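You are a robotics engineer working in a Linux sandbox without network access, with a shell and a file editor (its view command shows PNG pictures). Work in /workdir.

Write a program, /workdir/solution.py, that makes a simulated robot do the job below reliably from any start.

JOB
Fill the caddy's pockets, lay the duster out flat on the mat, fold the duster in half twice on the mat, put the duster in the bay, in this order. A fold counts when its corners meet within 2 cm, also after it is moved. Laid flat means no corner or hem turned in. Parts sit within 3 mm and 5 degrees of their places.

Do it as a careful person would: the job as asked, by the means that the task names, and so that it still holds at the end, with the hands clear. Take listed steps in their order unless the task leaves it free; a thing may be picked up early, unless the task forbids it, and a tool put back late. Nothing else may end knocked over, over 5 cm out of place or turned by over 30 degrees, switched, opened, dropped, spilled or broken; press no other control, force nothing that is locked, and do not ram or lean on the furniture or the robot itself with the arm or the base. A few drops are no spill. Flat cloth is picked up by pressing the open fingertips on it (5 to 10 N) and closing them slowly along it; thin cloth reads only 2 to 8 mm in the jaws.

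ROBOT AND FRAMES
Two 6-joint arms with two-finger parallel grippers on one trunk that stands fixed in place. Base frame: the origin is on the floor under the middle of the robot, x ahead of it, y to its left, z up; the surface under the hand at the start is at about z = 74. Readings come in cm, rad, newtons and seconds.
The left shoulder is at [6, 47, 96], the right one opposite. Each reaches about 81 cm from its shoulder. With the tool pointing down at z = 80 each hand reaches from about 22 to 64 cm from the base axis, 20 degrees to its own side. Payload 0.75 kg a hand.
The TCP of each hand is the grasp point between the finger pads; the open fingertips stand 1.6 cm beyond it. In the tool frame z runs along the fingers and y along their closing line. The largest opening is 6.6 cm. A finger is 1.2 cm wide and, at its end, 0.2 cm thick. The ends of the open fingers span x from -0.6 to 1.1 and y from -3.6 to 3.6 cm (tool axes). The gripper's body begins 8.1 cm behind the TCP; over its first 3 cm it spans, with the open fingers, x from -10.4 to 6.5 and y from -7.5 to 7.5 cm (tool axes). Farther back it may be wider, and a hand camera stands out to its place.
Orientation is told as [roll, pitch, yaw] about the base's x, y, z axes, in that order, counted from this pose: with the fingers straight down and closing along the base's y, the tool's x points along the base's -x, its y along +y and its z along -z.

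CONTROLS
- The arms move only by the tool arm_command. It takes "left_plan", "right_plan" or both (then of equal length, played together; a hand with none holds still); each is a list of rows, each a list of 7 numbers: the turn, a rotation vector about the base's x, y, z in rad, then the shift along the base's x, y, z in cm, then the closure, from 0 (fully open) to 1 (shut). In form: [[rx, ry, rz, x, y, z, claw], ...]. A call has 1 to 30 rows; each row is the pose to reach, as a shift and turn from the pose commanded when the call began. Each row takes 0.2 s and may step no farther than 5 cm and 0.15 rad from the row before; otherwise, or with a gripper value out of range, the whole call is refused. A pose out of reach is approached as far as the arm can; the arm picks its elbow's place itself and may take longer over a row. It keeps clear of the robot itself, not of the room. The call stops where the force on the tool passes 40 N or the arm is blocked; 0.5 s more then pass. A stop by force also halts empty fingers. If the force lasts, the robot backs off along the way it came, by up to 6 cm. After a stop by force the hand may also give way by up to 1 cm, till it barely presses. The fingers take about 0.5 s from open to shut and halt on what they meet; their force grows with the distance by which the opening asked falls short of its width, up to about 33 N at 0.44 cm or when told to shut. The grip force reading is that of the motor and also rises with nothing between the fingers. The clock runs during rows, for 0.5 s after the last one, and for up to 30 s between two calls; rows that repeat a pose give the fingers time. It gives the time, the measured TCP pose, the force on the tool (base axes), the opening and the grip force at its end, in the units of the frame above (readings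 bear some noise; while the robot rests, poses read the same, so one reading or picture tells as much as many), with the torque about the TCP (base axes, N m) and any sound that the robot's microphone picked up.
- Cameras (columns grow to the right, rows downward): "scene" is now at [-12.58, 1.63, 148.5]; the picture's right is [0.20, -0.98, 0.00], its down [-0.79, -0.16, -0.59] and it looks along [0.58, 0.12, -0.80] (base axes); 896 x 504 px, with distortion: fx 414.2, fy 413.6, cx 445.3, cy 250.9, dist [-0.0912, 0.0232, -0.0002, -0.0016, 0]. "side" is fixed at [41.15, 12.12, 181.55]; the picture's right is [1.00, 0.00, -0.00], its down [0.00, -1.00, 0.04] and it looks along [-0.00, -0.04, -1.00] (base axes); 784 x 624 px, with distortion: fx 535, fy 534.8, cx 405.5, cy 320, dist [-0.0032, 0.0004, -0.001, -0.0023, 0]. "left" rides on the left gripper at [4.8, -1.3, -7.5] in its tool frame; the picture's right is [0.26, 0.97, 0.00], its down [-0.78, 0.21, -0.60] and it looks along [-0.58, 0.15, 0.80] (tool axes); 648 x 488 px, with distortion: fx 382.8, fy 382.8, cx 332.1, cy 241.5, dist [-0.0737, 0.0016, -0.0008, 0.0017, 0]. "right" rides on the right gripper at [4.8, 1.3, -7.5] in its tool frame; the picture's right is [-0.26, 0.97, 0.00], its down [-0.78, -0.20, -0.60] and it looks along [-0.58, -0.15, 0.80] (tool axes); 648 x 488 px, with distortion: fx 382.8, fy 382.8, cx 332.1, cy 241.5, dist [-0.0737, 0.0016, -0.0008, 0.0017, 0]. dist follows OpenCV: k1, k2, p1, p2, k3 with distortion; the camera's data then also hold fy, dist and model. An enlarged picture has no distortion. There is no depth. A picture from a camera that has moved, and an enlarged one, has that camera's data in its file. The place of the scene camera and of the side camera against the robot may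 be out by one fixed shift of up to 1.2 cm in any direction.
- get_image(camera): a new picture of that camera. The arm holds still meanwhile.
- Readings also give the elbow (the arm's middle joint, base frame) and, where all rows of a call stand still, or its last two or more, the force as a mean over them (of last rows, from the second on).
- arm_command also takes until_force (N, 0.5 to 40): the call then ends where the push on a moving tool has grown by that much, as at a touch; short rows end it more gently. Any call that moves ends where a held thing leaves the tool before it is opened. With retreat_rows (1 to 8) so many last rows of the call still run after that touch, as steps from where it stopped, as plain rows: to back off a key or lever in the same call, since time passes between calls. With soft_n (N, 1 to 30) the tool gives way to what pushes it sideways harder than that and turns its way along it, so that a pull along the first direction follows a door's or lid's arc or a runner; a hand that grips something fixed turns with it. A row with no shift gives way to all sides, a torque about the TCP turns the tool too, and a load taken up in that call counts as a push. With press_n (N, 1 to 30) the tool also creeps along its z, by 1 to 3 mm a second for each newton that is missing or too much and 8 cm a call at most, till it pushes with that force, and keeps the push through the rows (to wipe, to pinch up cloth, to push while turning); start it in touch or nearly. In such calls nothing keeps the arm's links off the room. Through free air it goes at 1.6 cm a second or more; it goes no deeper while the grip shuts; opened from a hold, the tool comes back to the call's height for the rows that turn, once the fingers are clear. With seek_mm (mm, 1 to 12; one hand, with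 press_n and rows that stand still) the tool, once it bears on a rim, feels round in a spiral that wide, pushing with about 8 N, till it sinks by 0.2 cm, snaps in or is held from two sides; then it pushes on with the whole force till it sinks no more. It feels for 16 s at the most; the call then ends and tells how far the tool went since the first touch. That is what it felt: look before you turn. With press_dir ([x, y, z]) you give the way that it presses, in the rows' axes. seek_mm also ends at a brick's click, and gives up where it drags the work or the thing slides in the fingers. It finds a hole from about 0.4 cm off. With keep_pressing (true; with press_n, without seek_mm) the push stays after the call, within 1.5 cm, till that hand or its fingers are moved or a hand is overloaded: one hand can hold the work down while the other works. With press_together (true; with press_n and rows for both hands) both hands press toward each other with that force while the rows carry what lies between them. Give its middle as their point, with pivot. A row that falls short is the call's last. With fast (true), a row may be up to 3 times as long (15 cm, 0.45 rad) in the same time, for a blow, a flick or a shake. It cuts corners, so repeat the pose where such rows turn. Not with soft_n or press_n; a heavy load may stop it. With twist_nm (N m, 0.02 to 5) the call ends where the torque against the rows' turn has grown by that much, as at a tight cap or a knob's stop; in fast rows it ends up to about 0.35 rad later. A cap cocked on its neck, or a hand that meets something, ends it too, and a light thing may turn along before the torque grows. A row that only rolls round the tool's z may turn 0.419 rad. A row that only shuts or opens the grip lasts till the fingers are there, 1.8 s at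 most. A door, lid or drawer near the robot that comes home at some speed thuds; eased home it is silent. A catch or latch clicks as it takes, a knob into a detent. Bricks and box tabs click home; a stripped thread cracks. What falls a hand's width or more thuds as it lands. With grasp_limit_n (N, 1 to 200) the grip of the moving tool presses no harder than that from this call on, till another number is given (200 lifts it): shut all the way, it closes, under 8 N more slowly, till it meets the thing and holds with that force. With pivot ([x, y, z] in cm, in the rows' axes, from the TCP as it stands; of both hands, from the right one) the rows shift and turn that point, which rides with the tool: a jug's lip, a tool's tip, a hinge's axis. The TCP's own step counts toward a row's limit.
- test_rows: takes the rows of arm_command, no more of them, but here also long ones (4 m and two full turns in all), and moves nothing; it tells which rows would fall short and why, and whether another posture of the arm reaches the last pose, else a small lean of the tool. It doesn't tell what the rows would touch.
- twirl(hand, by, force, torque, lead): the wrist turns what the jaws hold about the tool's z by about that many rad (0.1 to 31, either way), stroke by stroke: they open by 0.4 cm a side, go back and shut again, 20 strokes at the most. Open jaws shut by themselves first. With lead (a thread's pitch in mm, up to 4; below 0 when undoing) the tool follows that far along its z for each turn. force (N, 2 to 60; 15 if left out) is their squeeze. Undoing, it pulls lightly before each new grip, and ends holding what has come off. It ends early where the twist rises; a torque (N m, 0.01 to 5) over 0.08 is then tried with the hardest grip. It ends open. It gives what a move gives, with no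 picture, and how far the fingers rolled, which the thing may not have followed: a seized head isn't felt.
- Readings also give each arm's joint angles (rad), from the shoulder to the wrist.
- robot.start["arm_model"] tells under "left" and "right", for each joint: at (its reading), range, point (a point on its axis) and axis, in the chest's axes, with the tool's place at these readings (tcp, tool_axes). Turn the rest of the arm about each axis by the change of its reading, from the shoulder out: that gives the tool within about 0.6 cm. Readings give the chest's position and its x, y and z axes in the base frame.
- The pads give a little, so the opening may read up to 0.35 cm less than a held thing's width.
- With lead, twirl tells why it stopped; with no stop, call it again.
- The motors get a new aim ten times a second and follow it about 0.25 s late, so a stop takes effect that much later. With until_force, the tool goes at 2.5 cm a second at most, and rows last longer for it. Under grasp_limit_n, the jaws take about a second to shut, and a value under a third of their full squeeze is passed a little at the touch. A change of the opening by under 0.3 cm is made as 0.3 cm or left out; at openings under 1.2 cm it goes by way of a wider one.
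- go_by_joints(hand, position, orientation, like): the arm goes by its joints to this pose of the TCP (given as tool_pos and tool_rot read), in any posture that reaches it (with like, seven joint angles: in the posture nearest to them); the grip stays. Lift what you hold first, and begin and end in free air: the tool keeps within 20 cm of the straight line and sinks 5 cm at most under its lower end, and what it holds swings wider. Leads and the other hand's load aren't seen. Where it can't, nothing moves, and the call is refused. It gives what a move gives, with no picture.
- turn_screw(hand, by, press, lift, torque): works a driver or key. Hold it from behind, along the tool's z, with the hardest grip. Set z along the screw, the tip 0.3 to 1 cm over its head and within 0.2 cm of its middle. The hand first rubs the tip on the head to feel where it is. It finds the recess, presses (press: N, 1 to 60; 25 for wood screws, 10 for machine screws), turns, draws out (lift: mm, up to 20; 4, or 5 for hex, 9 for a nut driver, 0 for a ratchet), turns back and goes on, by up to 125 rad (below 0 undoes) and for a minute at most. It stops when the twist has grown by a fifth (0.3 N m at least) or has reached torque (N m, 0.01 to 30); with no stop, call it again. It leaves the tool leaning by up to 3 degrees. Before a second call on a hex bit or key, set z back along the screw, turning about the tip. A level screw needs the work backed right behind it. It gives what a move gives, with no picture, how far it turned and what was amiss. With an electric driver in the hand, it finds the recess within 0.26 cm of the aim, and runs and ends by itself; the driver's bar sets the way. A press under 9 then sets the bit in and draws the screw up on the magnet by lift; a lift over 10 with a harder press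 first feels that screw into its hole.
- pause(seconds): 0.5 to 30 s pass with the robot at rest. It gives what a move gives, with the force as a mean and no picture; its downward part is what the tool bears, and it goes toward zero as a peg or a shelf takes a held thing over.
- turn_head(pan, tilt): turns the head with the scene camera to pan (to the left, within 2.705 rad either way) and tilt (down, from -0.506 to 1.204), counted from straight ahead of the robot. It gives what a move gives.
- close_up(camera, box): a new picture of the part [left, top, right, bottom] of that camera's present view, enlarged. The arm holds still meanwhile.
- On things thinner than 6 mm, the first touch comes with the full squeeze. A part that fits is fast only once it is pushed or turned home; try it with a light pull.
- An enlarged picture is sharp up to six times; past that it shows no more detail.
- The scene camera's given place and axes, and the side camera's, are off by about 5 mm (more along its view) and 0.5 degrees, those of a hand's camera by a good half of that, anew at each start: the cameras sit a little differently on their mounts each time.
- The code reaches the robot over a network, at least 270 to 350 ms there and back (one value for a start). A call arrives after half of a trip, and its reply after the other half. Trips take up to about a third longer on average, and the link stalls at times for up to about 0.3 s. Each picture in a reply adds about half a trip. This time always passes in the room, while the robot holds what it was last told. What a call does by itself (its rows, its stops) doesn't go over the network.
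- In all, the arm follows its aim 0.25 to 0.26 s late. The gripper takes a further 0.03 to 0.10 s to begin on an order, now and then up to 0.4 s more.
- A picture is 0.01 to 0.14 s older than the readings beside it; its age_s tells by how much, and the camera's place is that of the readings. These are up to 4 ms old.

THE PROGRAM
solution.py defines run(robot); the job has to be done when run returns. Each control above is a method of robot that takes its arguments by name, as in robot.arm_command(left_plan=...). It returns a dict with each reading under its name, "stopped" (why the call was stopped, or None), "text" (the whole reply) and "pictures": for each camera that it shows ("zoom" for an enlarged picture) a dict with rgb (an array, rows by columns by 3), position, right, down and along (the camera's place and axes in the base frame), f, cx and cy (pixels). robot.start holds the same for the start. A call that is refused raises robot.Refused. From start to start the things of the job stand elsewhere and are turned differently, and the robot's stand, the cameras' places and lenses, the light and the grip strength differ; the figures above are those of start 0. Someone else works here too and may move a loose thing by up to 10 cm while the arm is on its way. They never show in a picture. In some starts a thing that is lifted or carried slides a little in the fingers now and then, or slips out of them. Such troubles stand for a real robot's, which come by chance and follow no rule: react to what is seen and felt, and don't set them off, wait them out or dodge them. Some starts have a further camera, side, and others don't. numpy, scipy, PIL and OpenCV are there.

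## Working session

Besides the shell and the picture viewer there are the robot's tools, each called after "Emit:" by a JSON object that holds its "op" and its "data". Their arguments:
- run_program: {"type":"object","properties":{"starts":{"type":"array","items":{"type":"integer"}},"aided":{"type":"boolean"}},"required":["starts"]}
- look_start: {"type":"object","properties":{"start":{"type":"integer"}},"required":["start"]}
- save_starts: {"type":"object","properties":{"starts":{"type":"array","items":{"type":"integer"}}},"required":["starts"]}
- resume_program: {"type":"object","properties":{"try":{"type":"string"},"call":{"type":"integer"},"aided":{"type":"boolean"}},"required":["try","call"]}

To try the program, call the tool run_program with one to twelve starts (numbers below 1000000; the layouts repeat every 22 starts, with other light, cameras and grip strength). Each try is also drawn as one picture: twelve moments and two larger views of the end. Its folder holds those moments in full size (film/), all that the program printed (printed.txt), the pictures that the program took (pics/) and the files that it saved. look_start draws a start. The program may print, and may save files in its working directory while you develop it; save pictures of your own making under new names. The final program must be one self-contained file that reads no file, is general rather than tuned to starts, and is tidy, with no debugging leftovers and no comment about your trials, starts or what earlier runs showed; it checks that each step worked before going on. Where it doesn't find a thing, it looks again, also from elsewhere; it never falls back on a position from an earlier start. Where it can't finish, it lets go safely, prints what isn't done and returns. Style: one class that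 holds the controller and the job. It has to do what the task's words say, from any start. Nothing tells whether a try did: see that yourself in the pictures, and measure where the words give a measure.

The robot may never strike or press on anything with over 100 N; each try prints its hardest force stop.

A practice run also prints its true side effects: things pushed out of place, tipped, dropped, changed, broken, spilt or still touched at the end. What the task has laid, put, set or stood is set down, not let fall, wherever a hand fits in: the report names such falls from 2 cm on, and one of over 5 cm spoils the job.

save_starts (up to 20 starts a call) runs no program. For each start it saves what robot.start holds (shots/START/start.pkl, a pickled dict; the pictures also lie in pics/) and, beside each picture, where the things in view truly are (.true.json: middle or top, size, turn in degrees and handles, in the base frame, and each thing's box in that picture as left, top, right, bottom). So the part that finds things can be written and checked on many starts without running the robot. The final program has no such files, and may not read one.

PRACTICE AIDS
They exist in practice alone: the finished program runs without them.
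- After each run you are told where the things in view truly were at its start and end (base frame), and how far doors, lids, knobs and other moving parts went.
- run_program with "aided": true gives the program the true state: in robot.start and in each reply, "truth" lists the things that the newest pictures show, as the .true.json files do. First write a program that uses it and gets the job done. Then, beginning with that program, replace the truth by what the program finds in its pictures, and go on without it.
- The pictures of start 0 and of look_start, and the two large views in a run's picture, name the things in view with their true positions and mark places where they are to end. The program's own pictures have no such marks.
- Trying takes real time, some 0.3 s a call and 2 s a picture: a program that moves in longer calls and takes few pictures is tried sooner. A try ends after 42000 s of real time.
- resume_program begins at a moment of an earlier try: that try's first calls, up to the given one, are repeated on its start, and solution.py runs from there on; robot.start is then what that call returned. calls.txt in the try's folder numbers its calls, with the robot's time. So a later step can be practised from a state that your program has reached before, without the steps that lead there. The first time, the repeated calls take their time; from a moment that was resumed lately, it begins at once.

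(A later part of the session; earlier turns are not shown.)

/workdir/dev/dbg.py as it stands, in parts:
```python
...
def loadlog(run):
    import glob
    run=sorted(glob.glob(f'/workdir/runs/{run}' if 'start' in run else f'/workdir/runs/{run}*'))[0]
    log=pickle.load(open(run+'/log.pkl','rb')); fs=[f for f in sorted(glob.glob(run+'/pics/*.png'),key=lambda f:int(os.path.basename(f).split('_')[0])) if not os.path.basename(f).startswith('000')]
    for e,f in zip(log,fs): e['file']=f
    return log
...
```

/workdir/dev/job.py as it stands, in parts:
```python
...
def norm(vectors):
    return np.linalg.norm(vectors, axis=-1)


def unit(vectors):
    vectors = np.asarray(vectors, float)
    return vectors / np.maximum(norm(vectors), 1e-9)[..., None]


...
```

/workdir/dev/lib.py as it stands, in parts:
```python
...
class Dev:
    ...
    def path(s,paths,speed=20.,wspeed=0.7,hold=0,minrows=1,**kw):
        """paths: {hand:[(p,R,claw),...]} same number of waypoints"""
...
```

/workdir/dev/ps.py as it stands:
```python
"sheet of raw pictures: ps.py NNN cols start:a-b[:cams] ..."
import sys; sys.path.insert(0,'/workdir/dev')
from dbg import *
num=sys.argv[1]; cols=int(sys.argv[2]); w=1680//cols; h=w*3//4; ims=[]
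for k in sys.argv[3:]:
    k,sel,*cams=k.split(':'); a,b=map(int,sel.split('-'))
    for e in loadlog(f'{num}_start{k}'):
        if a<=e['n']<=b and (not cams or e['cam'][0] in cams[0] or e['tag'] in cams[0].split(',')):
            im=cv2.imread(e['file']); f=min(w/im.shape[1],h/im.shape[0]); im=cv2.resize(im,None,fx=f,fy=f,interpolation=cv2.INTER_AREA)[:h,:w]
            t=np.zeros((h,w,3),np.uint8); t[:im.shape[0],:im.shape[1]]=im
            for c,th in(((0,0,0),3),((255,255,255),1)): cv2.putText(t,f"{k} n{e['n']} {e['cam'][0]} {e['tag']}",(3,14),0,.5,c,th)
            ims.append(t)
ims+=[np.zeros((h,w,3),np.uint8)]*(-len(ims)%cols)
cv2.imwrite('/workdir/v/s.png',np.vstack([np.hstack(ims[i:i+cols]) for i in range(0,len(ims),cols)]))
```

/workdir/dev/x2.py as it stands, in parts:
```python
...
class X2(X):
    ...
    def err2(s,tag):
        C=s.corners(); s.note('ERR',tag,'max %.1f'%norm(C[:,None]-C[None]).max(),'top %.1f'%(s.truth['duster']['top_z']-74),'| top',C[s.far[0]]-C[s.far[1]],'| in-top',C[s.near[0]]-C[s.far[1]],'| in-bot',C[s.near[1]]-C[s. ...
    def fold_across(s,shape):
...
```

```bash
cd /workdir; for r in runs/048_start*; do grep -h "ERR fold1\|ERR ridge\|ERR hang2\|ERR swept\|ERR held2\|ERR fold2\|FOLD2" $r/log.txt | sed "s/^\[\([0-9]*\)|[^]]*\]/${r##*start}:\1/" | cut -c1-130; done | head -120; grep -h "STOWED\|ERR moved\|ERR fold2" runs/044*/log.txt runs/047*/log.txt | cut -c1-200
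```

```text
10:130 ERR fold1 [-0.5  0.2  0. ] [-0.5  0.  -0.2] top 1.9
10:130 FOLD2 c l
10:139 ERR ridge [-0.3  0.2  0. ] [-0.4  0.  -0.1] top 3.7
10:148 ERR hang2 max 3.7 top 20.0 | top [-2.5  2.6  0.6] | in-top [-1.9  2.1 -1.2] | in-bot [-1.1  1.6 -1.2]
10:151 ERR swept max 2.1 top 11.9 | top [-1.5  1.   0.4] | in-top [-0.7  2.   0. ] | in-bot [-0.5  1.5  0. ]
10:155 ERR held2 max 2.2 top 5.0 | top [-1.6  0.8  0.5] | in-top [-0.9  2.   0. ] | in-bot [-0.7  1.4  0. ]
10:158 ERR fold2 max 2.1 top 2.6 | top [-1.5  0.5  0.4] | in-top [-1.   1.8 -0.1] | in-bot [-0.7  1.4 -0.1]
11:237 ERR fold1 [-2.38 -2.32 -0.6 ] [-1.8  -0.51  0.  ] top 2.1
11:237 FOLD2 a h
11:246 ERR ridge [-1.69 -1.51 -0.8 ] [-1.59 -1.31  0.  ] top 3.8
11:255 ERR hang2 max 3.2 top 19.1 | top [0.28 2.   0.2 ] | in-top [-1.    0.49 -1.8 ] | in-bot [-0.1  0.1 -2.3]
11:258 ERR swept max 4.2 top 12.9 | top [0.18 2.   0.3 ] | in-top [-0.73  4.09 -0.1 ] | in-bot [-0.02  3.   -0.1 ]
11:261 ERR held2 max 3.6 top 5.4 | top [0.09 1.3  0.8 ] | in-top [-1.13  3.39 -0.2 ] | in-bot [-0.42  2.8   0.  ]
11:264 ERR fold2 max 3.6 top 3.8 | top [0.09 1.3  0.8 ] | in-top [-1.13  3.39 -0.2 ] | in-bot [-0.32  2.8   0.  ]
13:134 ERR fold1 [-0.5 -0.2 -0.1] [-1.4  -0.41 -0.4 ] top 2.0
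13:134 FOLD2 b h
13:143 ERR ridge [-0.2 -0.1 -0.1] [-1.3  -0.51 -0.4 ] top 3.7
13:152 ERR hang2 max 4.7 top 21.1 | top [0.77 4.61 0.8 ] | in-top [ 0.38  3.7  -0.3 ] | in-bot [ 0.28  2.7  -0.4 ]
13:155 ERR swept max 1.6 top 10.4 | top [0.29 1.3  0.3 ] | in-top [-0.21  1.6   0.3 ] | in-bot [-0.71  1.1   0.1 ]
13:158 ERR held2 max 1.6 top 5.6 | top [0.09 1.   0.3 ] | in-top [-0.31  1.5   0.3 ] | in-bot [-0.71  1.    0.1 ]
13:161 ERR fold2 max 1.6 top 2.1 | top [0.09 1.   0.3 ] | in-top [-0.31  1.5   0.3 ] | in-bot [-0.71  1.    0.1 ]
14:117 ERR fold1 [-0.9 -0.4 -0.2] [-1.2 -0.1  0. ] top 1.9
14:117 FOLD2 c h
14:127 ERR ridge [-0.6 -0.4 -0.2] [-1. -0.  0.] top 3.7
14:136 ERR hang2 max 2.9 top 20.2 | top [-0.   2.   0.9] | in-top [-0.3  1.1  0. ] | in-bot [ 0.1  1.  -1.8]
14:139 ERR swept max 3.2 top 12.2 | top [-0.   3.2  0.1] | in-top [-0.5  2.6  0. ] | in-bot [0.1 1.8 0. ]
14:143 ERR held2 max 3.2 top 4.7 | top [-0.   3.2  0.4] | in-top [-0.2  2.8  0.2] | in-bot [0.7 2.5 0.2]
14:146 ERR fold2 max 3.0 top 2.8 | top [-0.   3.   0.4] | in-top [-0.3  2.6  0.2] | in-bot [0.6 2.4 0.2]
14:228 ERR fold1 [-1.1  1.2  0. ] [-0.8  1.3 -0.1] top 2.1
14:228 FOLD2 a l
14:237 ERR ridge [-1.3  0.9  0. ] [ 0.1  1.1 -0.3] top 3.7
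14:246 ERR hang2 max 19.4 top 18.9 | top [2.6 2.9 2. ] | in-top [ 5.9  1.1 -4.1] | in-bot [ -5.79 -13.6   -3.9 ]
14:249 ERR swept max 20.2 top 9.9 | top [0.6 0.9 1.1] | in-top [2.9 4.1 0.3] | in-bot [ -5.49 -14.3    0.1 ]
14:252 ERR held2 max 21.9 top 5.3 | top [-0.1 -0.   0.6] | in-top [-0.21  7.9   0.  ] | in-bot [ -6.59 -13.01   0.  ]
14:255 ERR fold2 max 22.0 top 5.3 | top [-0.2 -1.1  0.4] | in-top [-0.31  8.7   0.  ] | in-bot [ -6.59 -12.41   0.  ]
14:361 ERR fold1 [-2.2  5.4  0. ] [-1.8  2.1 -0.1] top 2.1
15:140 ERR fold1 [-3.81  0.76  0.  ] [-1.13  2.59 -0.3 ] top 2.7
15:140 FOLD2 c h
15:149 ERR ridge [-3.9   0.26  0.  ] [-0.53  2.69 -0.4 ] top 3.5
15:159 ERR hang2 max 6.5 top 19.1 | top [-2.95  4.37 -1.8 ] | in-top [-4.05  4.26 -2.8 ] | in-bot [-0.52  1.99  0.2 ]
15:162 ERR swept max 7.1 top 13.0 | top [-3.06  5.97  0.1 ] | in-top [-3.77  6.06  0.  ] | in-bot [-1.    0.39  1.4 ]
15:166 ERR held2 max 6.3 top 5.3 | top [-3.45  4.36 -0.1 ] | in-top [-3.85  4.96 -0.1 ] | in-bot [-1.3  -0.01  1.3 ]
15:169 ERR fold2 max 6.3 top 2.8 | top [-3.45  4.16 -0.2 ] | in-top [-3.95  4.86 -0.3 ] | in-bot [-1.3  -0.01  1.1 ]
16:87 ERR fold1 [-0.19 -0.3  -0.2 ] [-0.99 -0.32  0.  ] top 1.9
16:87 FOLD2 a l
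16:98 ERR ridge [ 0.  -0.2 -0.2] [-0.89 -0.42 -0.1 ] top 3.9
16:107 ERR hang2 max 12.6 top 20.5 | top [-7.1  10.27 -2.  ] | in-top [-5.44  7.4  -3.  ] | in-bot [-1.42  1.07 -1.7 ]
16:110 ERR swept max 6.1 top 12.4 | top [-3.2   5.14  0.  ] | in-top [-3.52  1.23  0.3 ] | in-bot [-1.63  1.57  0.  ]
16:113 ERR held2 max 4.3 top 3.8 | top [-3.05  2.84  1.2 ] | in-top [-3.62  0.83  0.3 ] | in-bot [-1.82  1.27  0.1 ]
16:116 ERR fold2 max 4.4 top 2.5 | top [-3.15  2.74  1.3 ] | in-top [-3.62  0.83  0.3 ] | in-bot [-1.82  1.27  0.2 ]
16:212 ERR fold1 [ 1.32 -1.27 -0.4 ] [-1.87 -1.54  0.1 ] top 2.6
16:212 FOLD2 b h
16:221 ERR ridge [ 1.52 -0.87 -0.4 ] [-1.77 -1.53  0.1 ] top 4.1
16:230 ERR hang2 max 5.7 top 20.1 | top [-4.26  3.32 -1.7 ] | in-top [-1.25  2.58 -2.1 ] | in-bot [ 0.48  1.01 -1.9 ]
16:233 ERR swept max 3.3 top 11.7 | top [1.95 2.64 0.2 ] | in-top [1.65 2.53 0.1 ] | in-bot [1.37 1.83 0.  ]
16:236 ERR held2 max 2.6 top 5.6 | top [1.06 2.22 0.7 ] | in-top [0.55 2.51 0.  ] | in-bot [0.57 1.71 0.  ]
16:240 ERR fold2 max 2.5 top 3.8 | top [1.16 2.12 0.4 ] | in-top [0.65 2.41 0.  ] | in-bot [0.57 1.71 0.  ]
16:329 ERR fold1 [-5.98  4.09  0.  ] [ 0.2  5.4 -0.1] top 2.3
6:196 ERR fold1 [-1.7  0.2 -0.1] [-0.8 -0.2 -0.8] top 1.9
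6:196 FOLD2 c l
6:205 ERR ridge [-1.3  0.1 -0.2] [-0.6 -0.3 -0.9] top 3.8
6:214 ERR hang2 max 2.7 top 19.9 | top [1.4 1.7 0.4] | in-top [-0.91  2.5  -0.5 ] | in-bot [0.4 0.4 0.2]
6:217 ERR swept max 3.1 top 13.9 | top [1.8 0.8 0. ] | in-top [-1.11  2.    0.  ] | in-bot [0.3 0.3 0.1]
6:221 ERR held2 max 3.2 top 6.0 | top [1.4 1.1 0.2] | in-top [-1.71  1.9   0.  ] | in-bot [0.2 0.4 0.2]
6:224 ERR fold2 max 3.1 top 2.4 | top [1.2 1.1 0.2] | in-top [-1.81  1.9   0.  ] | in-bot [0.1 0.3 0.2]
6:335 ERR fold1 [-0.3  0.8 -0.2] [-0.7 -0.3 -0.1] top 1.8
6:335 FOLD2 a h
6:345 ERR ridge [-0.3  0.8 -0.2] [-0.7 -0.2  0. ] top 3.6
6:354 ERR hang2 max 2.6 top 18.4 | top [0.7 1.6 0.6] | in-top [-1.2  1.  -1. ] | in-bot [-0.8  0.5 -0.5]
6:357 ERR swept max 2.5 top 13.4 | top [1.2 1.1 0. ] | in-top [-0.51  2.4   0.  ] | in-bot [-0.4  1.3  0. ]
6:360 ERR held2 max 2.5 top 4.5 | top [0.5 1.  0.4] | in-top [-0.91  2.3   0.5 ] | in-bot [-0.6  1.2  0.1]
6:363 ERR fold2 max 2.5 top 2.5 | top [0.4 0.8 0.5] | in-top [-0.91  2.3   0.6 ] | in-bot [-0.7  1.2  0.1]
8:112 ERR fold1 [-0.91  0.79  0.  ] [-0.71  0.69 -0.2 ] top 2.0
8:112 FOLD2 a h
8:121 ERR ridge [-0.61  0.49  0.  ] [-0.3  0.3 -0.2] top 3.7
8:130 ERR hang2 max 19.2 top 17.6 | top [-1.91  0.68 -0.2 ] | in-top [-1.04  2.99 -2.7 ] | in-bot [  1.19 -16.09  -2.6 ]
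8:133 ERR swept max 19.6 top 11.0 | top [-0.51  0.59 -0.7 ] | in-top [-1.47  5.68 -0.7 ] | in-bot [  1.36 -13.68  -0.6 ]
8:136 ERR held2 max 20.4 top 5.9 | top [-0.31  0.9  -0.4 ] | in-top [-3.61  8.76 -3.  ] | in-bot [  0.83 -11.19  -3.  ]
8:139 ERR fold2 max 20.2 top 4.3 | top [-0.21  0.8  -0.5 ] | in-top [-4.1   8.15 -2.5 ] | in-bot [  0.44 -11.5   -2.5 ]
9:155 ERR fold1 [-0.6 -0.2  0. ] [-1.3 -0.2 -0.6] top 1.9
9:155 FOLD2 b l
9:166 ERR ridge [-0.3 -0.1 -0.1] [-0.9 -0.2 -0.6] top 3.9
9:175 ERR hang2 max 7.2 top 23.0 | top [3.02 6.19 0.6 ] | in-top [ 0.61  3.1  -0.7 ] | in-bot [-2.    1.41 -1.2 ]
9:178 ERR swept max 2.2 top 11.5 | top [-0.29  2.2   0.  ] | in-top [-0.69  1.9   0.  ] | in-bot [0.1 1.1 0. ]
9:181 ERR held2 max 2.1 top 6.1 | top [-0.69  2.    0.2 ] | in-top [-0.99  1.7   0.1 ] | in-bot [-0.1  1.   0.1]
9:185 ERR fold2 max 2.1 top 2.6 | top [-0.79  1.9   0.2 ] | in-top [-1.09  1.7   0.1 ] | in-bot [-0.2  1.   0. ]
9:272 ERR fold1 [-0.4 -0.5 -0.1] [-0.8 -0.7  0. ] top 1.9
9:272 FOLD2 c h
9:282 ERR ridge [ 0.   0.  -0.2] [-0.6 -0.8 -0.2] top 3.6
9:291 ERR hang2 max 8.9 top 21.0 | top [2.03 8.69 0.5 ] | in-top [ 0.93  8.5  -0.6 ] | in-bot [ 1.3  0.9 -0.1]
9:294 ERR swept max 3.6 top 11.1 | top [0.31 3.6  0.1 ] | in-top [0.41 3.4  0.1 ] | in-bot [0.71 2.7  0.  ]
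9:298 ERR held2 max 3.1 top 3.9 | top [-0.69  3.    0.3 ] | in-top [-0.49  2.8   0.  ] | in-bot [-0.09  2.3   0.  ]
9:302 ERR fold2 max 3.0 top 2.3 | top [-0.69  2.9   0.3 ] | in-top [-0.49  2.8   0.  ] | in-bot [-0.09  2.2   0.  ]
[350|p68|t831|r3875] STOWED True 3.8 [[56.4, -33.2, 74.7], [58.2, -33.2, 74.5], [60.1, -33.8, 74.5], [57.2, -33.3, 74.7]] 77.4
[149|p14|t375|r1953] ERR fold2 max 4.6 top 2.9 [0.28 0.87 0.1 ] [ 0.57 -3.23  0.1 ] [-0.22  1.18  0.6 ] [-0.62  1.18  0.3 ]
[161|p15|t399|r2091] ERR moved max 4.4 top 3.3 [0.1 1.4 0.1] [ 0.1 -2.6  0.1] [ 0.7 -0.5  0.9] [-0.9  1.7  0.4]
[184|p16|t490|r2639] ERR fold2 max 13.1 top 3.2 [2.67 3.03 0.1 ] [-4.52 -7.95  0.4 ] [1.99 0.72 0.1 ] [-0.14  4.2   0.1 ]
[197|p17|t516|r2790] ERR moved max 12.0 top 3.1 [2.07 2.65 0.1 ] [-3.82 -7.61  0.3 ] [1.59 1.24 0.1 ] [0.16 3.73 0.1 ]
```

```bash
cd /workdir; python3 dev/ps.py 049 4 15:130-195
```

```text
(no output)
```

View /workdir/v/s.png

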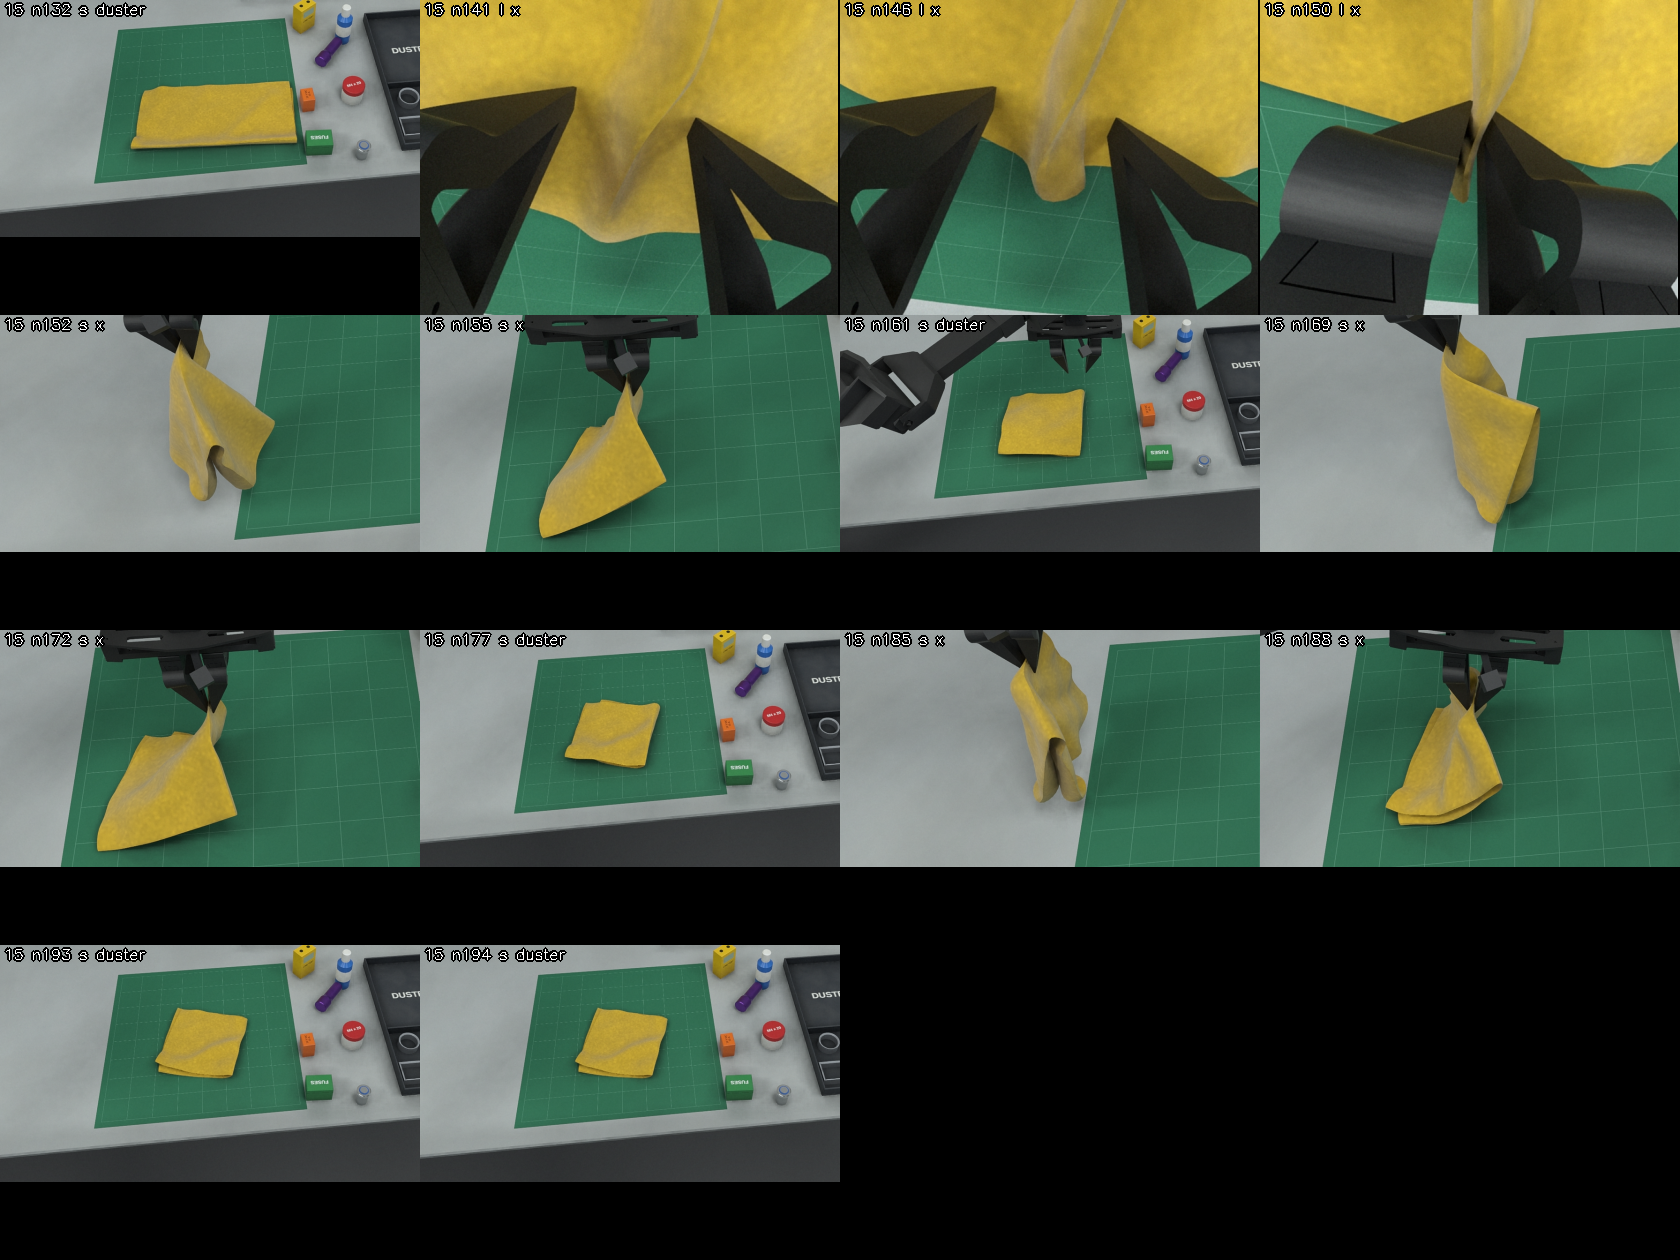

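```bash
cd /workdir; python3 - <<'E'
import sys; sys.path.insert(0,'dev')
import cv2,glob,numpy as np
fs=sorted(glob.glob('runs/015_start13/pics/*.png'))+sorted(glob.glob('runs/013_start13/pics/*.png'))
print(fs)
ims=[]
for f in fs:
    if '/000' in f: continue
    im=cv2.imread(f); s=min(560/im.shape[1],420/im.shape[0]); im=cv2.resize(im,None,fx=s,fy=s,interpolation=cv2.INTER_AREA)[:420,:560]; t=np.zeros((420,560,3),np.uint8); t[:im.shape[0],:im.shape[1]]=im
    cv2.putText(t,f[5:8]+f.split('/')[-1],(3,14),0,.5,(255,255,255),1); ims.append(t)
ims=ims[3:12]
ims+=[np.zeros((420,560,3),np.uint8)]*(-len(ims)%3)
cv2.imwrite('v/s.png',np.vstack([np.hstack(ims[i:i+3]) for i in range(0,len(ims),3)]))
E
```

```text
['runs/015_start13/pics/159_right.png', 'runs/015_start13/pics/163_zoom.png', 'runs/015_start13/pics/178_zoom.png', 'runs/015_start13/pics/188_zoom.png', 'runs/015_start13/pics/192_zoom.png', 'runs/015_start13/pics/197_right.png', 'runs/015_start13/pics/199_right.png', 'runs/015_start13/pics/202_right.png', 'runs/015_start13/pics/204_zoom.png', 'runs/015_start13/pics/208_zoom.png', 'runs/015_start13/pics/209_zoom.png', 'runs/013_start13/pics/192_zoom.png', 'runs/013_start13/pics/198_right.png', 'runs/013_start13/pics/207_left.png', 'runs/013_start13/pics/213_zoom.png', 'runs/013_start13/pics/219_right.png', 'runs/013_start13/pics/227_right.png', 'runs/013_start13/pics/236_right.png', 'runs/013_start13/pics/242_zoom.png']
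```

View /workdir/v/s.png

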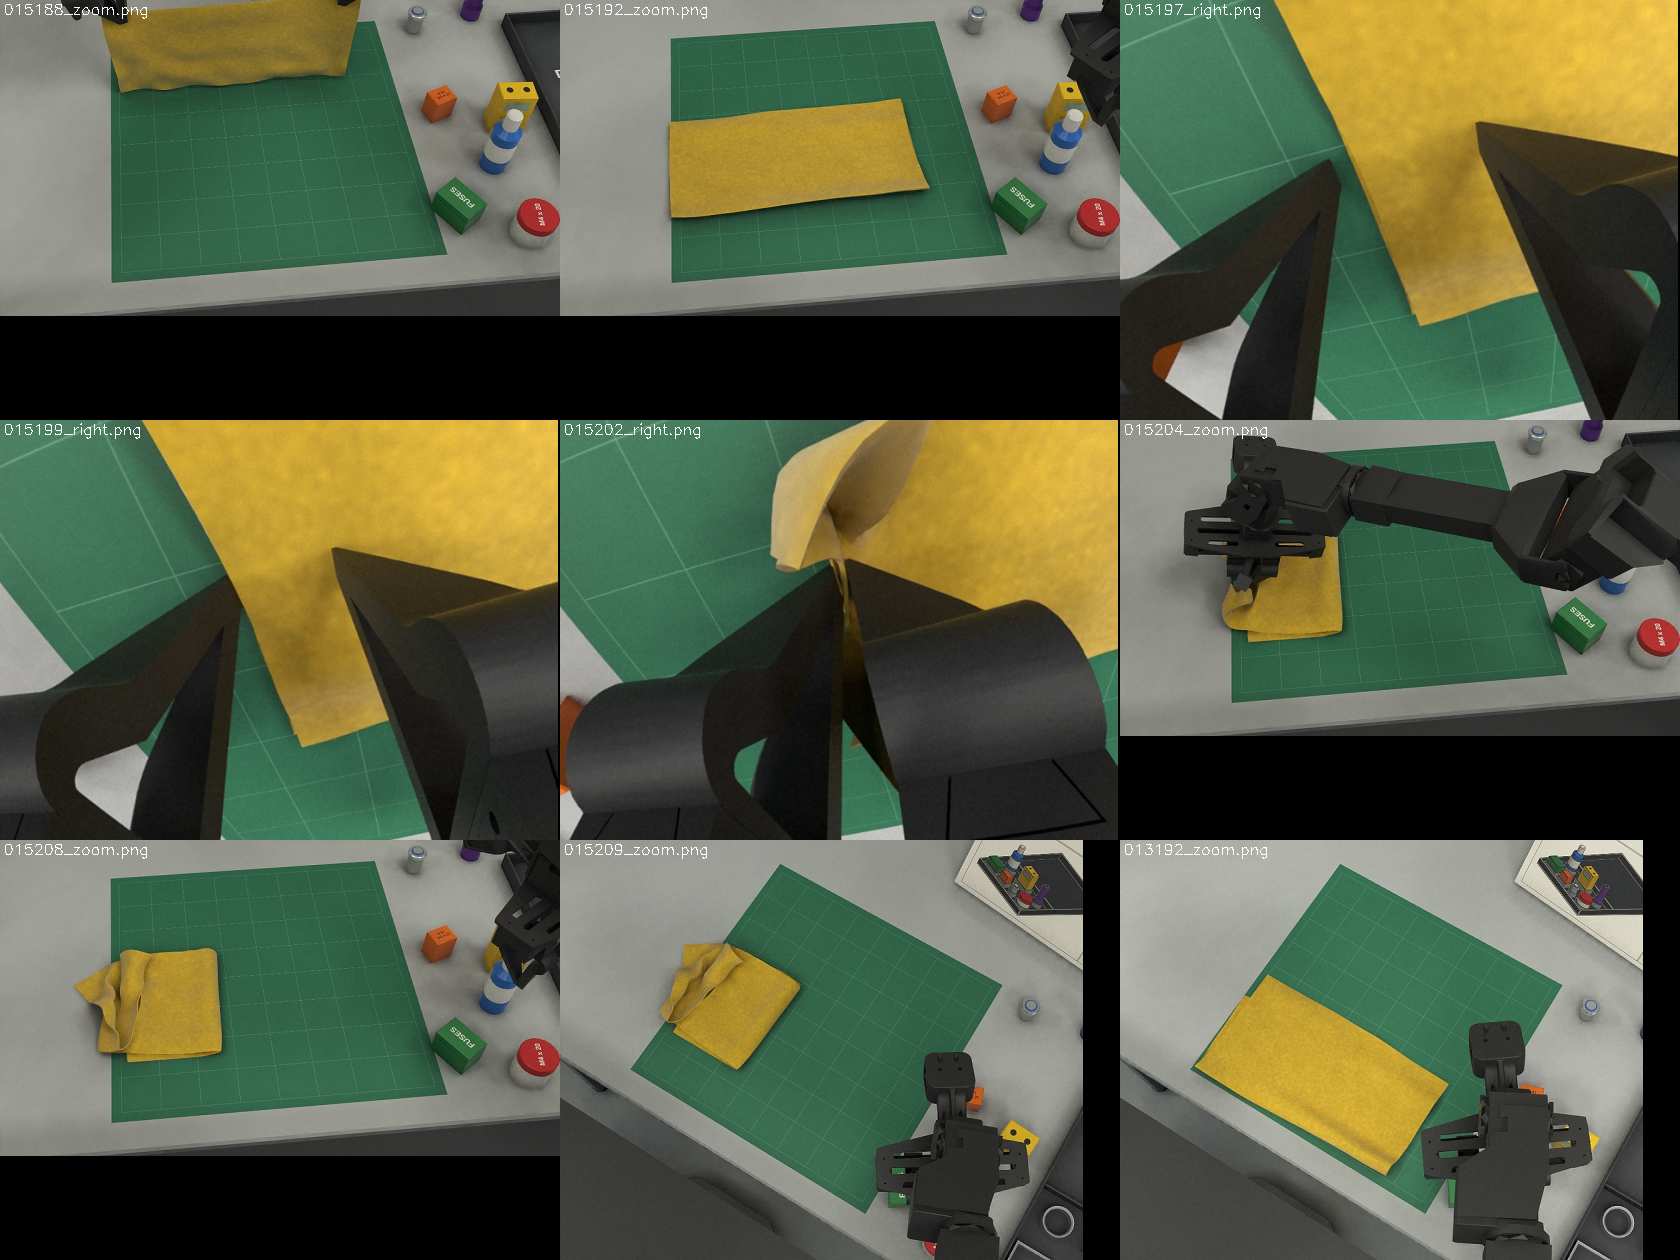

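```bash
cd /workdir; grep -h -B3 "ERR nudged" runs/047*/log.txt | grep "ERR" | cut -c1-150; echo; grep -l TURNOUT runs/04*/log.txt; for f in $(grep -l TURNOUT runs/044*/log.txt runs/047*/log.txt); do echo $f; grep -h -A14 "TURNOUT" $f | grep "TURNOUT\|LOOK\|take\|up \|duster" | cut -c1-170 | head -12; done | head -90; cat dev/cl3.py dev/pa.py | head -90; cat dev/fake.py
```

```text
[152|p9|t410|r2240] ERR fold1 [-0.2  0.1 -0.1] [-0.49 -0.71 -1.5 ] top 1.9
[158|p10|t426|r2294] ERR nudged [-0.2 -0.  -0.1] [-0.49 -0.61 -1.5 ] top 1.9

runs/044_start12/log.txt
runs/044_start18/log.txt
runs/044_start4/log.txt
runs/044_start6/log.txt
runs/044_start12/log.txt
[411|p73|t919|r4134] TURNOUT 0
[417|p74|t932|r4171]   up l [56.79 13.6  75.57] o=0.0 g=24.4
[423|p75|t950|r4285]   up r [ 50.44 -10.77  74.95] o=0.19 g=33.0
[433|p76|t972|r4437] LOOK 0.32 at [ -0.19 -23.2 ] [24.06 12.22] 11 [2.01 1.98 7.35 1.55] 4.36 true 0.32 top 4.1 [13.5, 22.2, 24.5, 15.0, 9.9, 4.2]
[438|p76|t991|r4535]   up l [ 35.54 -14.89  74.2 ] o=0.27 g=32.7
[446|p76|t1010|r4675] DONE ['laying the duster flat, folding it and putting it in the bay']
runs/044_start18/log.txt
[287|p62|t644|r2619] TURNOUT 1
[293|p63|t658|r2655]   up l [27.3  12.58 76.59] o=0.16 g=23.6
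[299|p64|t672|r2730]   up r [ 32.37 -12.96  75.94] o=0.23 g=26.4
[310|p65|t695|r2865] LOOK 0.84 at [ -2.07 -11.46] [25.13 28.97] 5 [1.6  0.42 1.01 1.17] 1.19 true 0.81 top 2.9 [24.5, 28.1, 18.7, 29.1, 35.6, 35.7]
[315|p65|t717|r2982]   up l [31.73  9.79 75.65] o=0.25 g=26.2 r [ 35.32 -15.03  75.7 ] o=0.23 g=26.1
[325|p66|t738|r3114] TURNOUT 2
[331|p67|t752|r3154]   up r [28.15 -5.57 76.31] o=0.0 g=18.6
[337|p68|t766|r3210]   up l [30.75 20.99 75.86] o=0.23 g=25.9
[346|p69|t787|r3342] LOOK 0.34 at [-1.87  3.58] [24.28 12.78] 14 [5.5  1.07 1.15 1.91] 3.54 true 0.36 top 3.5 [15.9, 8.0, 14.9, 23.5, 8.9, 10.1]
[352|p69|t812|r3523]   up l [40.7  18.3  76.29] o=0.23 g=26.1 r [35.07  7.15 76.04] o=0.37 g=25.6
runs/044_start4/log.txt
[283|p67|t641|r2513] TURNOUT 1
[289|p68|t656|r2556]   up l [31.8  25.26 76.81] o=0.17 g=32.8
[296|p69|t677|r2678]   up r [34.43 -1.63 75.02] o=0.23 g=32.6
[307|p70|t700|r2797] LOOK 0.89 at [ -7.01 -13.83] [25.73 29.67] 2 [0.25 0.32 0.24 0.19] 0.43 true 0.88 top 2.0 [28.7, 22.9, 29.6, 22.2, 36.9, 36.9]
[312|p70|t721|r2887]   up l [32.52 12.8  75.99] o=0.26 g=32.8 r [ 33.45 -12.66  75.67] o=0.23 g=33.0
[392|p78|t912|r3989] TURNOUT 0
[398|p79|t925|r4041]   up l [55.21 12.7  75.56] o=0.17 g=32.6
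[404|p80|t944|r4173]   up r [ 57.08 -12.91  74.46] o=0.23 g=32.9
[417|p81|t970|r4350] LOOK 0.89 at [ -5.49 -13.65] [25.88 29.61] -5 [0.44 0.16 0.82 0.12] 0.66 true 0.89 top 3.0 [23.3, 29.4, 22.2, 28.3, 37.5, 35.8]
[422|p81|t984|r4416]   up l [54.86 12.01 74.71] o=0.2 g=32.7 r [ 52.68 -13.4   74.85] o=0.23 g=33.1
runs/044_start6/log.txt
[387|p71|t923|r4253] TURNOUT 2
[393|p72|t937|r4309]   up r [29.72 -6.98 76.12] o=0.0 g=22.1
[399|p73|t951|r4378]   up l [30.44 19.23 75.91] o=0.22 g=30.2
[408|p74|t972|r4515] LOOK 0.28 at [-2.42  2.65] [25.15 10.  ] -4 [0.75 0.24 0.91 4.87] 2.98 true 0.29 top 3.3 [16.4, 21.5, 21.1, 15.3, 12.7, 2.4]
[414|p74|t990|r4646]   up l [52.27 12.85 74.62] o=1.08 g=27.4 r [33.48 13.38 74.59] o=0.47 g=29.8
from dbg import *
import job
class D3(Dbg):
    def play(s,rows,o):
        ok=super().play(rows,o)
        if 'short' in s.state['text']: s.note('   SHORT',' | '.join(l for l in s.state['text'].split('\n') if 'short' in l)[:300])
        return ok
    def take_up(s,hs):
        super().take_up(hs); s.note('  up',*[f"{h[0]} {s.tip(h)} o={s.opening(h)} g={s.state[h+'_grasp_force']}" for h in hs])
    def come_down(s,poses,*a):
        super().come_down(poses,*a)
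        for h,(p,R) in poses.items(): s.plan.setdefault(h,p+tip_offset(R)); s.plan.setdefault(h+'y',R[:,1])
        s.dump()
        s.note('  at',*[f"{h[0]} e={s.pose(h)[0]-p} lean={np.degrees(np.arcsin(-R[2,0])):.0f} F={s.state[h+'_wrist_force'][2]}" for h,(p,R) in poses.items()])
    def smooth_out(s,hs,*a):
        s.note('  down',*[f"{h[0]} {s.tip(h)} o={s.opening(h)}" for h in hs]); super().smooth_out(hs,*a)
    def pull_taut(s,*a):
        w=super().pull_taut(*a); s.note('  width %.1f'%w); return w
    def best_pair(s,*a):
        b=super().best_pair(*a); s.note('pair',b and (round(b.merit,2),b.way)); return b
    def see_duster(s):
        d=super().see_duster(); s.plan={}; s.log[-1]['plan']=s.plan; s.log[-1]['laid']=s.laid; s.log[-1]['tag']='duster'; s.dump()
        r=fit_rectangle(d.outline); t=s.truth.get('duster'); x=''
        if t:
            C=np.array(t['own_corners']); D=norm(C[:,None]-C[None]); x=f'true {t["lies_open"]} top {t["top_z"]-74:.1f} {[round(float(D[i,k]),1) for i,k in((0,1),(1,2),(2,3),(3,0),(0,2),(1,3))]}'
        s.note(f'LOOK {d.area/CLOTH**2:.2f} at',r.centre-s.mat.centre,r.size,'%.0f'%np.degrees(r.yaw),r.blunt,'%.2f'%r.stray,x); s.save(f's{s.n}.pkl'); return d
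    def dump(s): pickle.dump(s.log,open('log.pkl','wb'))
    def save(s,name):
        for v in s.frame.values(): v.maps.clear()
        pickle.dump({k:v for k,v in vars(s).items() if k not in('robot','out','log','shots')},open(name,'wb'))
    def cloth_loop(s,n,folds=0):
        for k in range(n):
            d=s.see_duster(); r=fit_rectangle(d.outline)
            if folds==2 and r.size.max()<19: break
            if folds>=1 and has_shape(r,CLOTH/2,CLOTH,1.5): s.note('FOLD2'); s.fold_across(r); folds=2; continue
            p=s.first_fold_pinches(r)
            if p: s.note('FOLD1'); s.fold_lengthwise(p); folds=1; continue
            folds=0; s.open_further(d,s.laid is None)
        else: s.see_duster()
from cl3 import *
TN=dict(zip([p.name for p in PARTS],['small screw pot','spare push switch','spare lock relay','fuse case','pocket torch','pocket line tester','lens cleaner bottle']))
class P3(D3):
    def tr(s,p):
        t=s.truth.get(TN[p.name]); return t and f"true {s.to_table(t['centre'])[:2]} foot {t['foot_top_z'][0]-74:.1f} yaw {t['yaw']} tilt {t['tilt']}"
    def survey(s):
        s.tag='survey'; ok=super().survey(); s.log[-1]['found']=dict(s.found); s.log[-1]['caddy']=s.caddy; s.dump(); s.save(f's{s.n}.pkl')
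        s.note('SURVEY',''.join('S' if s.is_seated(p) else '-' if p.name not in s.found else 'u' if s.found[p.name][1][2,2]>.9 else 'F' for p in PARTS),s.caddy and s.caddy[0][:2])
        for p in PARTS:
            t=s.truth.get(TN[p.name])
            if t and (p.name not in s.found or t['tilt']>3 or norm(placed(s.found[p.name],p.height/2*UP)-s.to_table(t['centre']))>.3): s.note('   !!',p.name,s.found.get(p.name,[0])[0],s.tr(p))
        return ok
    def move_part(s,pl):
        s.note('MOVE',pl.part.name,pl.hand,'seat' if pl.rim else 'aside',f'cost {pl.cost:.1f} lean {np.degrees(np.arcsin(-pl.grip[1][2,0])):.0f} w {pl.width}',s.found[pl.part.name][0][:2],pl.target[0][:2]); s.tag='pick '+pl.part.name; super().move_part(pl)
    def pick(s,pl):
        h=super().pick(pl); s.note('  picked',h,pl.held and pl.held[0]-undone(pl.grip)[0],s.opening(pl.hand),s.tr(pl.part)); s.tag='put '+pl.part.name; return h
    def check_hold(s,pl,v):
        held=pl.held; h=super().check_hold(pl,v); s.log[-1].update(held=held,held2=pl.held,caddy=s.caddy,hand=pl.hand); s.dump(); return h
    def put(s,pl,*a):
        ok=super().put(pl,*a); s.note('  put',ok,s.opening(pl.hand)); return ok
    def recognise(s,v,h):
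        old=set(s.found); super().recognise(v,h)
        if s.log[-1]['cam']!='scene': s.note('  handlook',set(s.found)-old)
"a kinematic stand-in for the robot, to catch errors in dev code"
import sys; sys.path.insert(0,'/workdir/dev')
from dbg import *
class Fake:
    def __init__(s,n,pics):
        s.start=pickle.load(open(f'/workdir/shots/{n}/start.pkl','rb')); s.st={k:v for k,v in s.start.items() if k!='pictures'}; s.pics=pics; s.rows=0
    def reply(s,**k): return {**s.st,'stopped':None,'text':'','pictures':{},**k}
    def arm_command(s,**k):
        for h in SIDE:
            if h+'_plan' in k:
                P=np.array(k[h+'_plan']); assert len(P)<=30; D=np.diff(np.vstack([np.zeros(7),P]),axis=0); assert norm(D[:,3:6]).max()<5.01
                r=P[-1]; s.st[h+'_tool_pos']=np.array(s.st[h+'_tool_pos'])+r[3:6]
                s.st[h+'_tool_rot']=(Rotation.from_rotvec(r[:3])*Rotation.from_euler('xyz',s.st[h+'_tool_rot'])).as_euler('xyz')
                s.st[h+'_opening']=max(.4,(1-r[6])*FULL_GAP); s.st[h+'_grasp_force']=30
        s.st['t']+=.2*len(P)+.9; return s.reply()
    def pause(s,seconds): return s.reply()
    def turn_head(s,**k): return s.reply()
    def get_image(s,camera,**k):
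        e=s.pics[0]; return s.reply(pictures={camera:{**e['pic'],'rgb':cv2.imread(e['file'])[:,:,::-1].copy()}},truth=list(e['truth'].values()))
    def close_up(s,camera,box):
        r=s.get_image(camera); r['pictures']['zoom']=r['pictures'][camera]; return r
def fake(cls,n,run,calls):
    os.makedirs(f'/tmp/f_start{n}',exist_ok=True); os.chdir(f'/tmp/f_start{n}')
    E={e['n']:e for e in loadlog(run)}; r=Fake(n,[E[calls[0]]]); j=cls(r); e=E[calls[0]]
    j.mat,j.scene_fix,j.arms=e['mat'],e['fix'],e['arms']; j.frame['scene']=pickle.load(open(f'/workdir/cache/{n}.pkl','rb'))[3]; j.plan={}; j.park(L,R_)
    return j,r,E
```

```bash
cd /workdir; cat > dev/f1tab.py <<'E'
import sys,glob,re; sys.path.insert(0,'/workdir/dev')
from dbg import *
for num in sys.argv[1:]:
  for r in sorted(glob.glob(f'/workdir/runs/{num}_start*')):
    T=open(r+'/log.txt').read().split('\n'); E=loadlog(os.path.basename(r)); ns=[int(l[1:].split('|')[0]) for l in T if '] FOLD1' in l]
    for k,n in enumerate(ns):
        D=[e for e in E if e['tag']=='duster']; a=[e for e in D if e['n']<=n][-1]; b=[e for e in D if e['n']>n]
        if not b: continue
        C0,C1=(np.array(e['truth']['duster']['own_corners']) for e in(a,b[0]))
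        o=np.argsort(-C0[:,0]); far=sorted(o[:2],key=lambda k:-C0[k,1]); near=sorted(o[2:],key=lambda k:-C0[k,1])
        u=unit((C0[far].sum(0)-C0[near].sum(0))[:2]); v=unit((C0[far[0]]+C0[near[0]]-C0[far[1]]-C0[near[1]])[:2])
        S=[norm(C0[p]-C0[q]) for p,q in((far[0],near[0]),(far[1],near[1]),far,near)]
        aim=[l.split('aim')[1] for l in T if l.startswith(f'[{n}|') and ' aim' in l]
        print(r[-10:].split('/')[-1].replace('start',''),k,'skew*29 %5.1f'%(29.3*u@v),'sides',np.round(S,1),'z',np.round(C0[[far[0],near[0],far[1],near[1]],2]-74,1),'top %.1f'%(a['truth']['duster']['top_z']-74),'|',*[np.round((C1[q]-C1[p])[:2],1) for p,q in zip(far,near)],'c',far[0],*aim)
E
python3 dev/f1tab.py 047 048 049
```

```text
47_10 0 skew*29   0.0 sides [28.6 29.1 29.2 29.4] z [0.3 0.6 0.1 0.1] top 0.9 | [-1.  -0.5] [-1.3 -0.5] c 2
47_14 0 skew*29  -0.7 sides [29.3 28.2 29.7 29.2] z [0.1 0.1 0.1 0.1] top 1.4 | [-3.5  0.5] [-1.   0.6] c 2
47_15 0 skew*29  -0.2 sides [28.6 28.6 29.4 28.9] z [0.1 0.1 0.5 1.1] top 1.1 | [-2.9  1.6] [0.  0.9] c 1
47_19 0 skew*29   0.2 sides [29.4 28.5 28.9 29.7] z [0.1 0.1 1.4 0.2] top 1.4 | [-0.2  0.1] [-0.5 -0.7] c 0
48_10 0 skew*29  -0.6 sides [28.9 29.1 28.9 29. ] z [0.1 0.3 0.1 0.8] top 1.0 | [-0.5  0.2] [-0.5  0. ] c 1  [ 0.32 -2.33] [0.09 2.23]
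48_11 0 skew*29   0.5 sides [28.1 27.8 29.2 28.6] z [0.9 1.6 0.1 0.7] top 1.6 | [-2.4 -2.3] [-1.8 -0.5] c 0  [ 0.25 -2.18] [-0.23  2.15]
48_13 0 skew*29   0.2 sides [28.8 28.1 28.6 28.9] z [0.1 0.9 0.3 0.6] top 1.1 | [-0.5 -0.2] [-1.4 -0.4] c 0  [ 0.03 -2.31] [-0.29  2.31]
48_14 0 skew*29   0.4 sides [29.  29.6 29.3 29. ] z [0.1 0.1 0.1 0.3] top 0.9 | [-0.9 -0.4] [-1.2 -0.1] c 3  [ 0.05 -2.35] [0.26 2.3 ]
48_14 1 skew*29  -0.3 sides [29.1 29.7 29.1 29.1] z [0.1 0.1 0.3 0.5] top 0.7 | [-1.1  1.2] [-0.8  1.3] c 3  [-0.04 -2.27] [0.49 2.22]
48_14 2 skew*29   0.2 sides [28.3 29.6 29.4 28.9] z [0.2 1.5 0.1 0.1] top 1.5 | [-2.2  5.4] [-1.8  2.1] c 1  [ 0.83 -2.14] [0.24 2.31]
48_15 0 skew*29  -1.5 sides [29.  28.1 28.6 28.3] z [0.1 0.5 0.1 1.3] top 1.6 | [-3.8  0.8] [-1.1  2.6] c 1  [ 0.33 -2.29] [0.34 2.4 ]
48_16 0 skew*29   0.2 sides [29.2 29.1 28.9 28.9] z [0.1 0.1 0.1 0.1] top 0.8 | [-0.2 -0.3] [-1.  -0.3] c 3  [ 0.05 -2.26] [0.18 2.36]
48_16 1 skew*29   1.8 sides [29.2 26.4 26.9 28.8] z [0.1 0.2 0.1 0.1] top 1.8 | [ 1.3 -1.3] [-1.9 -1.5] c 2  [ 0.34 -2.25] [0.85 1.49]
48_16 2 skew*29  -0.1 sides [29.2 28.6 28.8 28.8] z [0.1 1.  0.3 1.5] top 1.5 | [-5.9  4.2] [0.3 5.4] c 3  [ 0.46 -2.23] [0.62 2.24]
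048_6 0 skew*29   0.6 sides [29.5 29.2 28.6 28.8] z [0.1 0.3 0.8 0.1] top 1.1 | [-1.7  0.2] [-0.8 -0.2] c 0  [ 0.22 -2.27] [0.49 2.25]
048_6 1 skew*29  -0.6 sides [28.6 29.1 29.1 29.1] z [0.1 0.3 0.1 0.1] top 0.7 | [-0.3  0.8] [-0.7 -0.3] c 0  [-0.14 -2.24] [0.16 2.32]
048_8 0 skew*29  -0.8 sides [28.7 29.2 28.8 29. ] z [0.1 0.1 0.1 0.7] top 1.1 | [-0.9  0.8] [-0.7  0.7] c 3  [ 0.23 -2.3 ] [0.6  2.19]
048_9 0 skew*29   0.1 sides [29.3 29.4 29.3 28.6] z [0.1 0.1 0.5 0.1] top 0.8 | [-0.6 -0.2] [-1.3 -0.2] c 2  [ 0.1  -2.43] [0.38 2.19]
048_9 1 skew*29   0.7 sides [28.2 28.9 29.1 28.9] z [0.1 0.1 0.4 0.5] top 1.2 | [-0.4 -0.5] [-0.8 -0.7] c 2  [-0.34 -2.29] [0.12 2.26]
49_10 0 skew*29  -1.5 sides [28.6 29.3 28.7 29. ] z [0.8 0.3 0.5 0.7] top 1.3 | [-0.3  1.7] [-0.1  0.8] c 3  [ 0.25 -1.39] [0.07 2.06]
49_11 0 skew*29  -0.5 sides [29.1 28.6 28.2 28.8] z [0.1 0.4 0.1 0.3] top 1.1 | [-1.   2.9] [-0.4 -1.1] c 3  [ 0.31 -1.55] [0.31 2.33]
49_12 0 skew*29   0.6 sides [29.3 28.4 28.  29.1] z [0.7 0.1 1.5 0.1] top 1.5 | [-2.7  0.9] [-1.1 -0.9] c 2  [ 0.11 -1.95] [0.65 1.37]
49_13 0 skew*29   0.4 sides [29.3 28.8 29.2 29. ] z [0.1 0.2 0.7 0.4] top 1.0 | [-1.2 -1.4] [-3.9 -1.6] c 2  [ 0.01 -1.79] [-0.01  2.11]
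49_13 1 skew*29  -1.4 sides [28.  29.3 28.5 28. ] z [1.4 0.1 1.1 0.4] top 1.4 | [-1.   1.5] [-1.  1.] c 3  [ 0.39 -1.69] [0.42 1.7 ]
49_15 0 skew*29  -0.1 sides [28.8 28.6 28.9 29.1] z [0.1 0.2 0.6 0.6] top 1.0 | [-0.7  0.2] [-1.3 -0.5] c 1  [ 0.24 -1.72] [-0.07  2.32]
49_16 0 skew*29  -0.4 sides [28.9 29.5 29.2 29.4] z [0.4 0.1 0.1 0.3] top 0.6 | [3.  3.3] [-0.6 -1.3] c 3  [ 0.2  -2.12] [0.15 1.99]
049_6 0 skew*29  -0.8 sides [29.  28.1 29.1 28.7] z [0.2 1.4 0.1 0.1] top 1.4 | [-1.   1.1] [-0.3  0.7] c 3  [-0.11 -1.78] [0.16 2.36]
049_6 1 skew*29   0.9 sides [29.3 29.  28.5 29.4] z [0.7 0.1 0.1 0.2] top 1.1 | [-1.2 -0.5] [-0.9 -1. ] c 0  [ 0.04 -2.14] [0.15 1.75]
049_7 0 skew*29   0.2 sides [28.5 29.6 29.1 29.3] z [0.1 0.1 0.1 0.1] top 1.1 | [-1.6  0.2] [-1.1 -0.1] c 1  [-0.24 -2.15] [-0.29  2.01]
049_9 0 skew*29   0.6 sides [29.5 29.7 29.4 29.3] z [0.1 0.5 0.5 0.1] top 0.9 | [-2.9 -0.4] [-2.3 -0.6] c 2  [-0.28 -2.15] [-0.06  2.  ]
```

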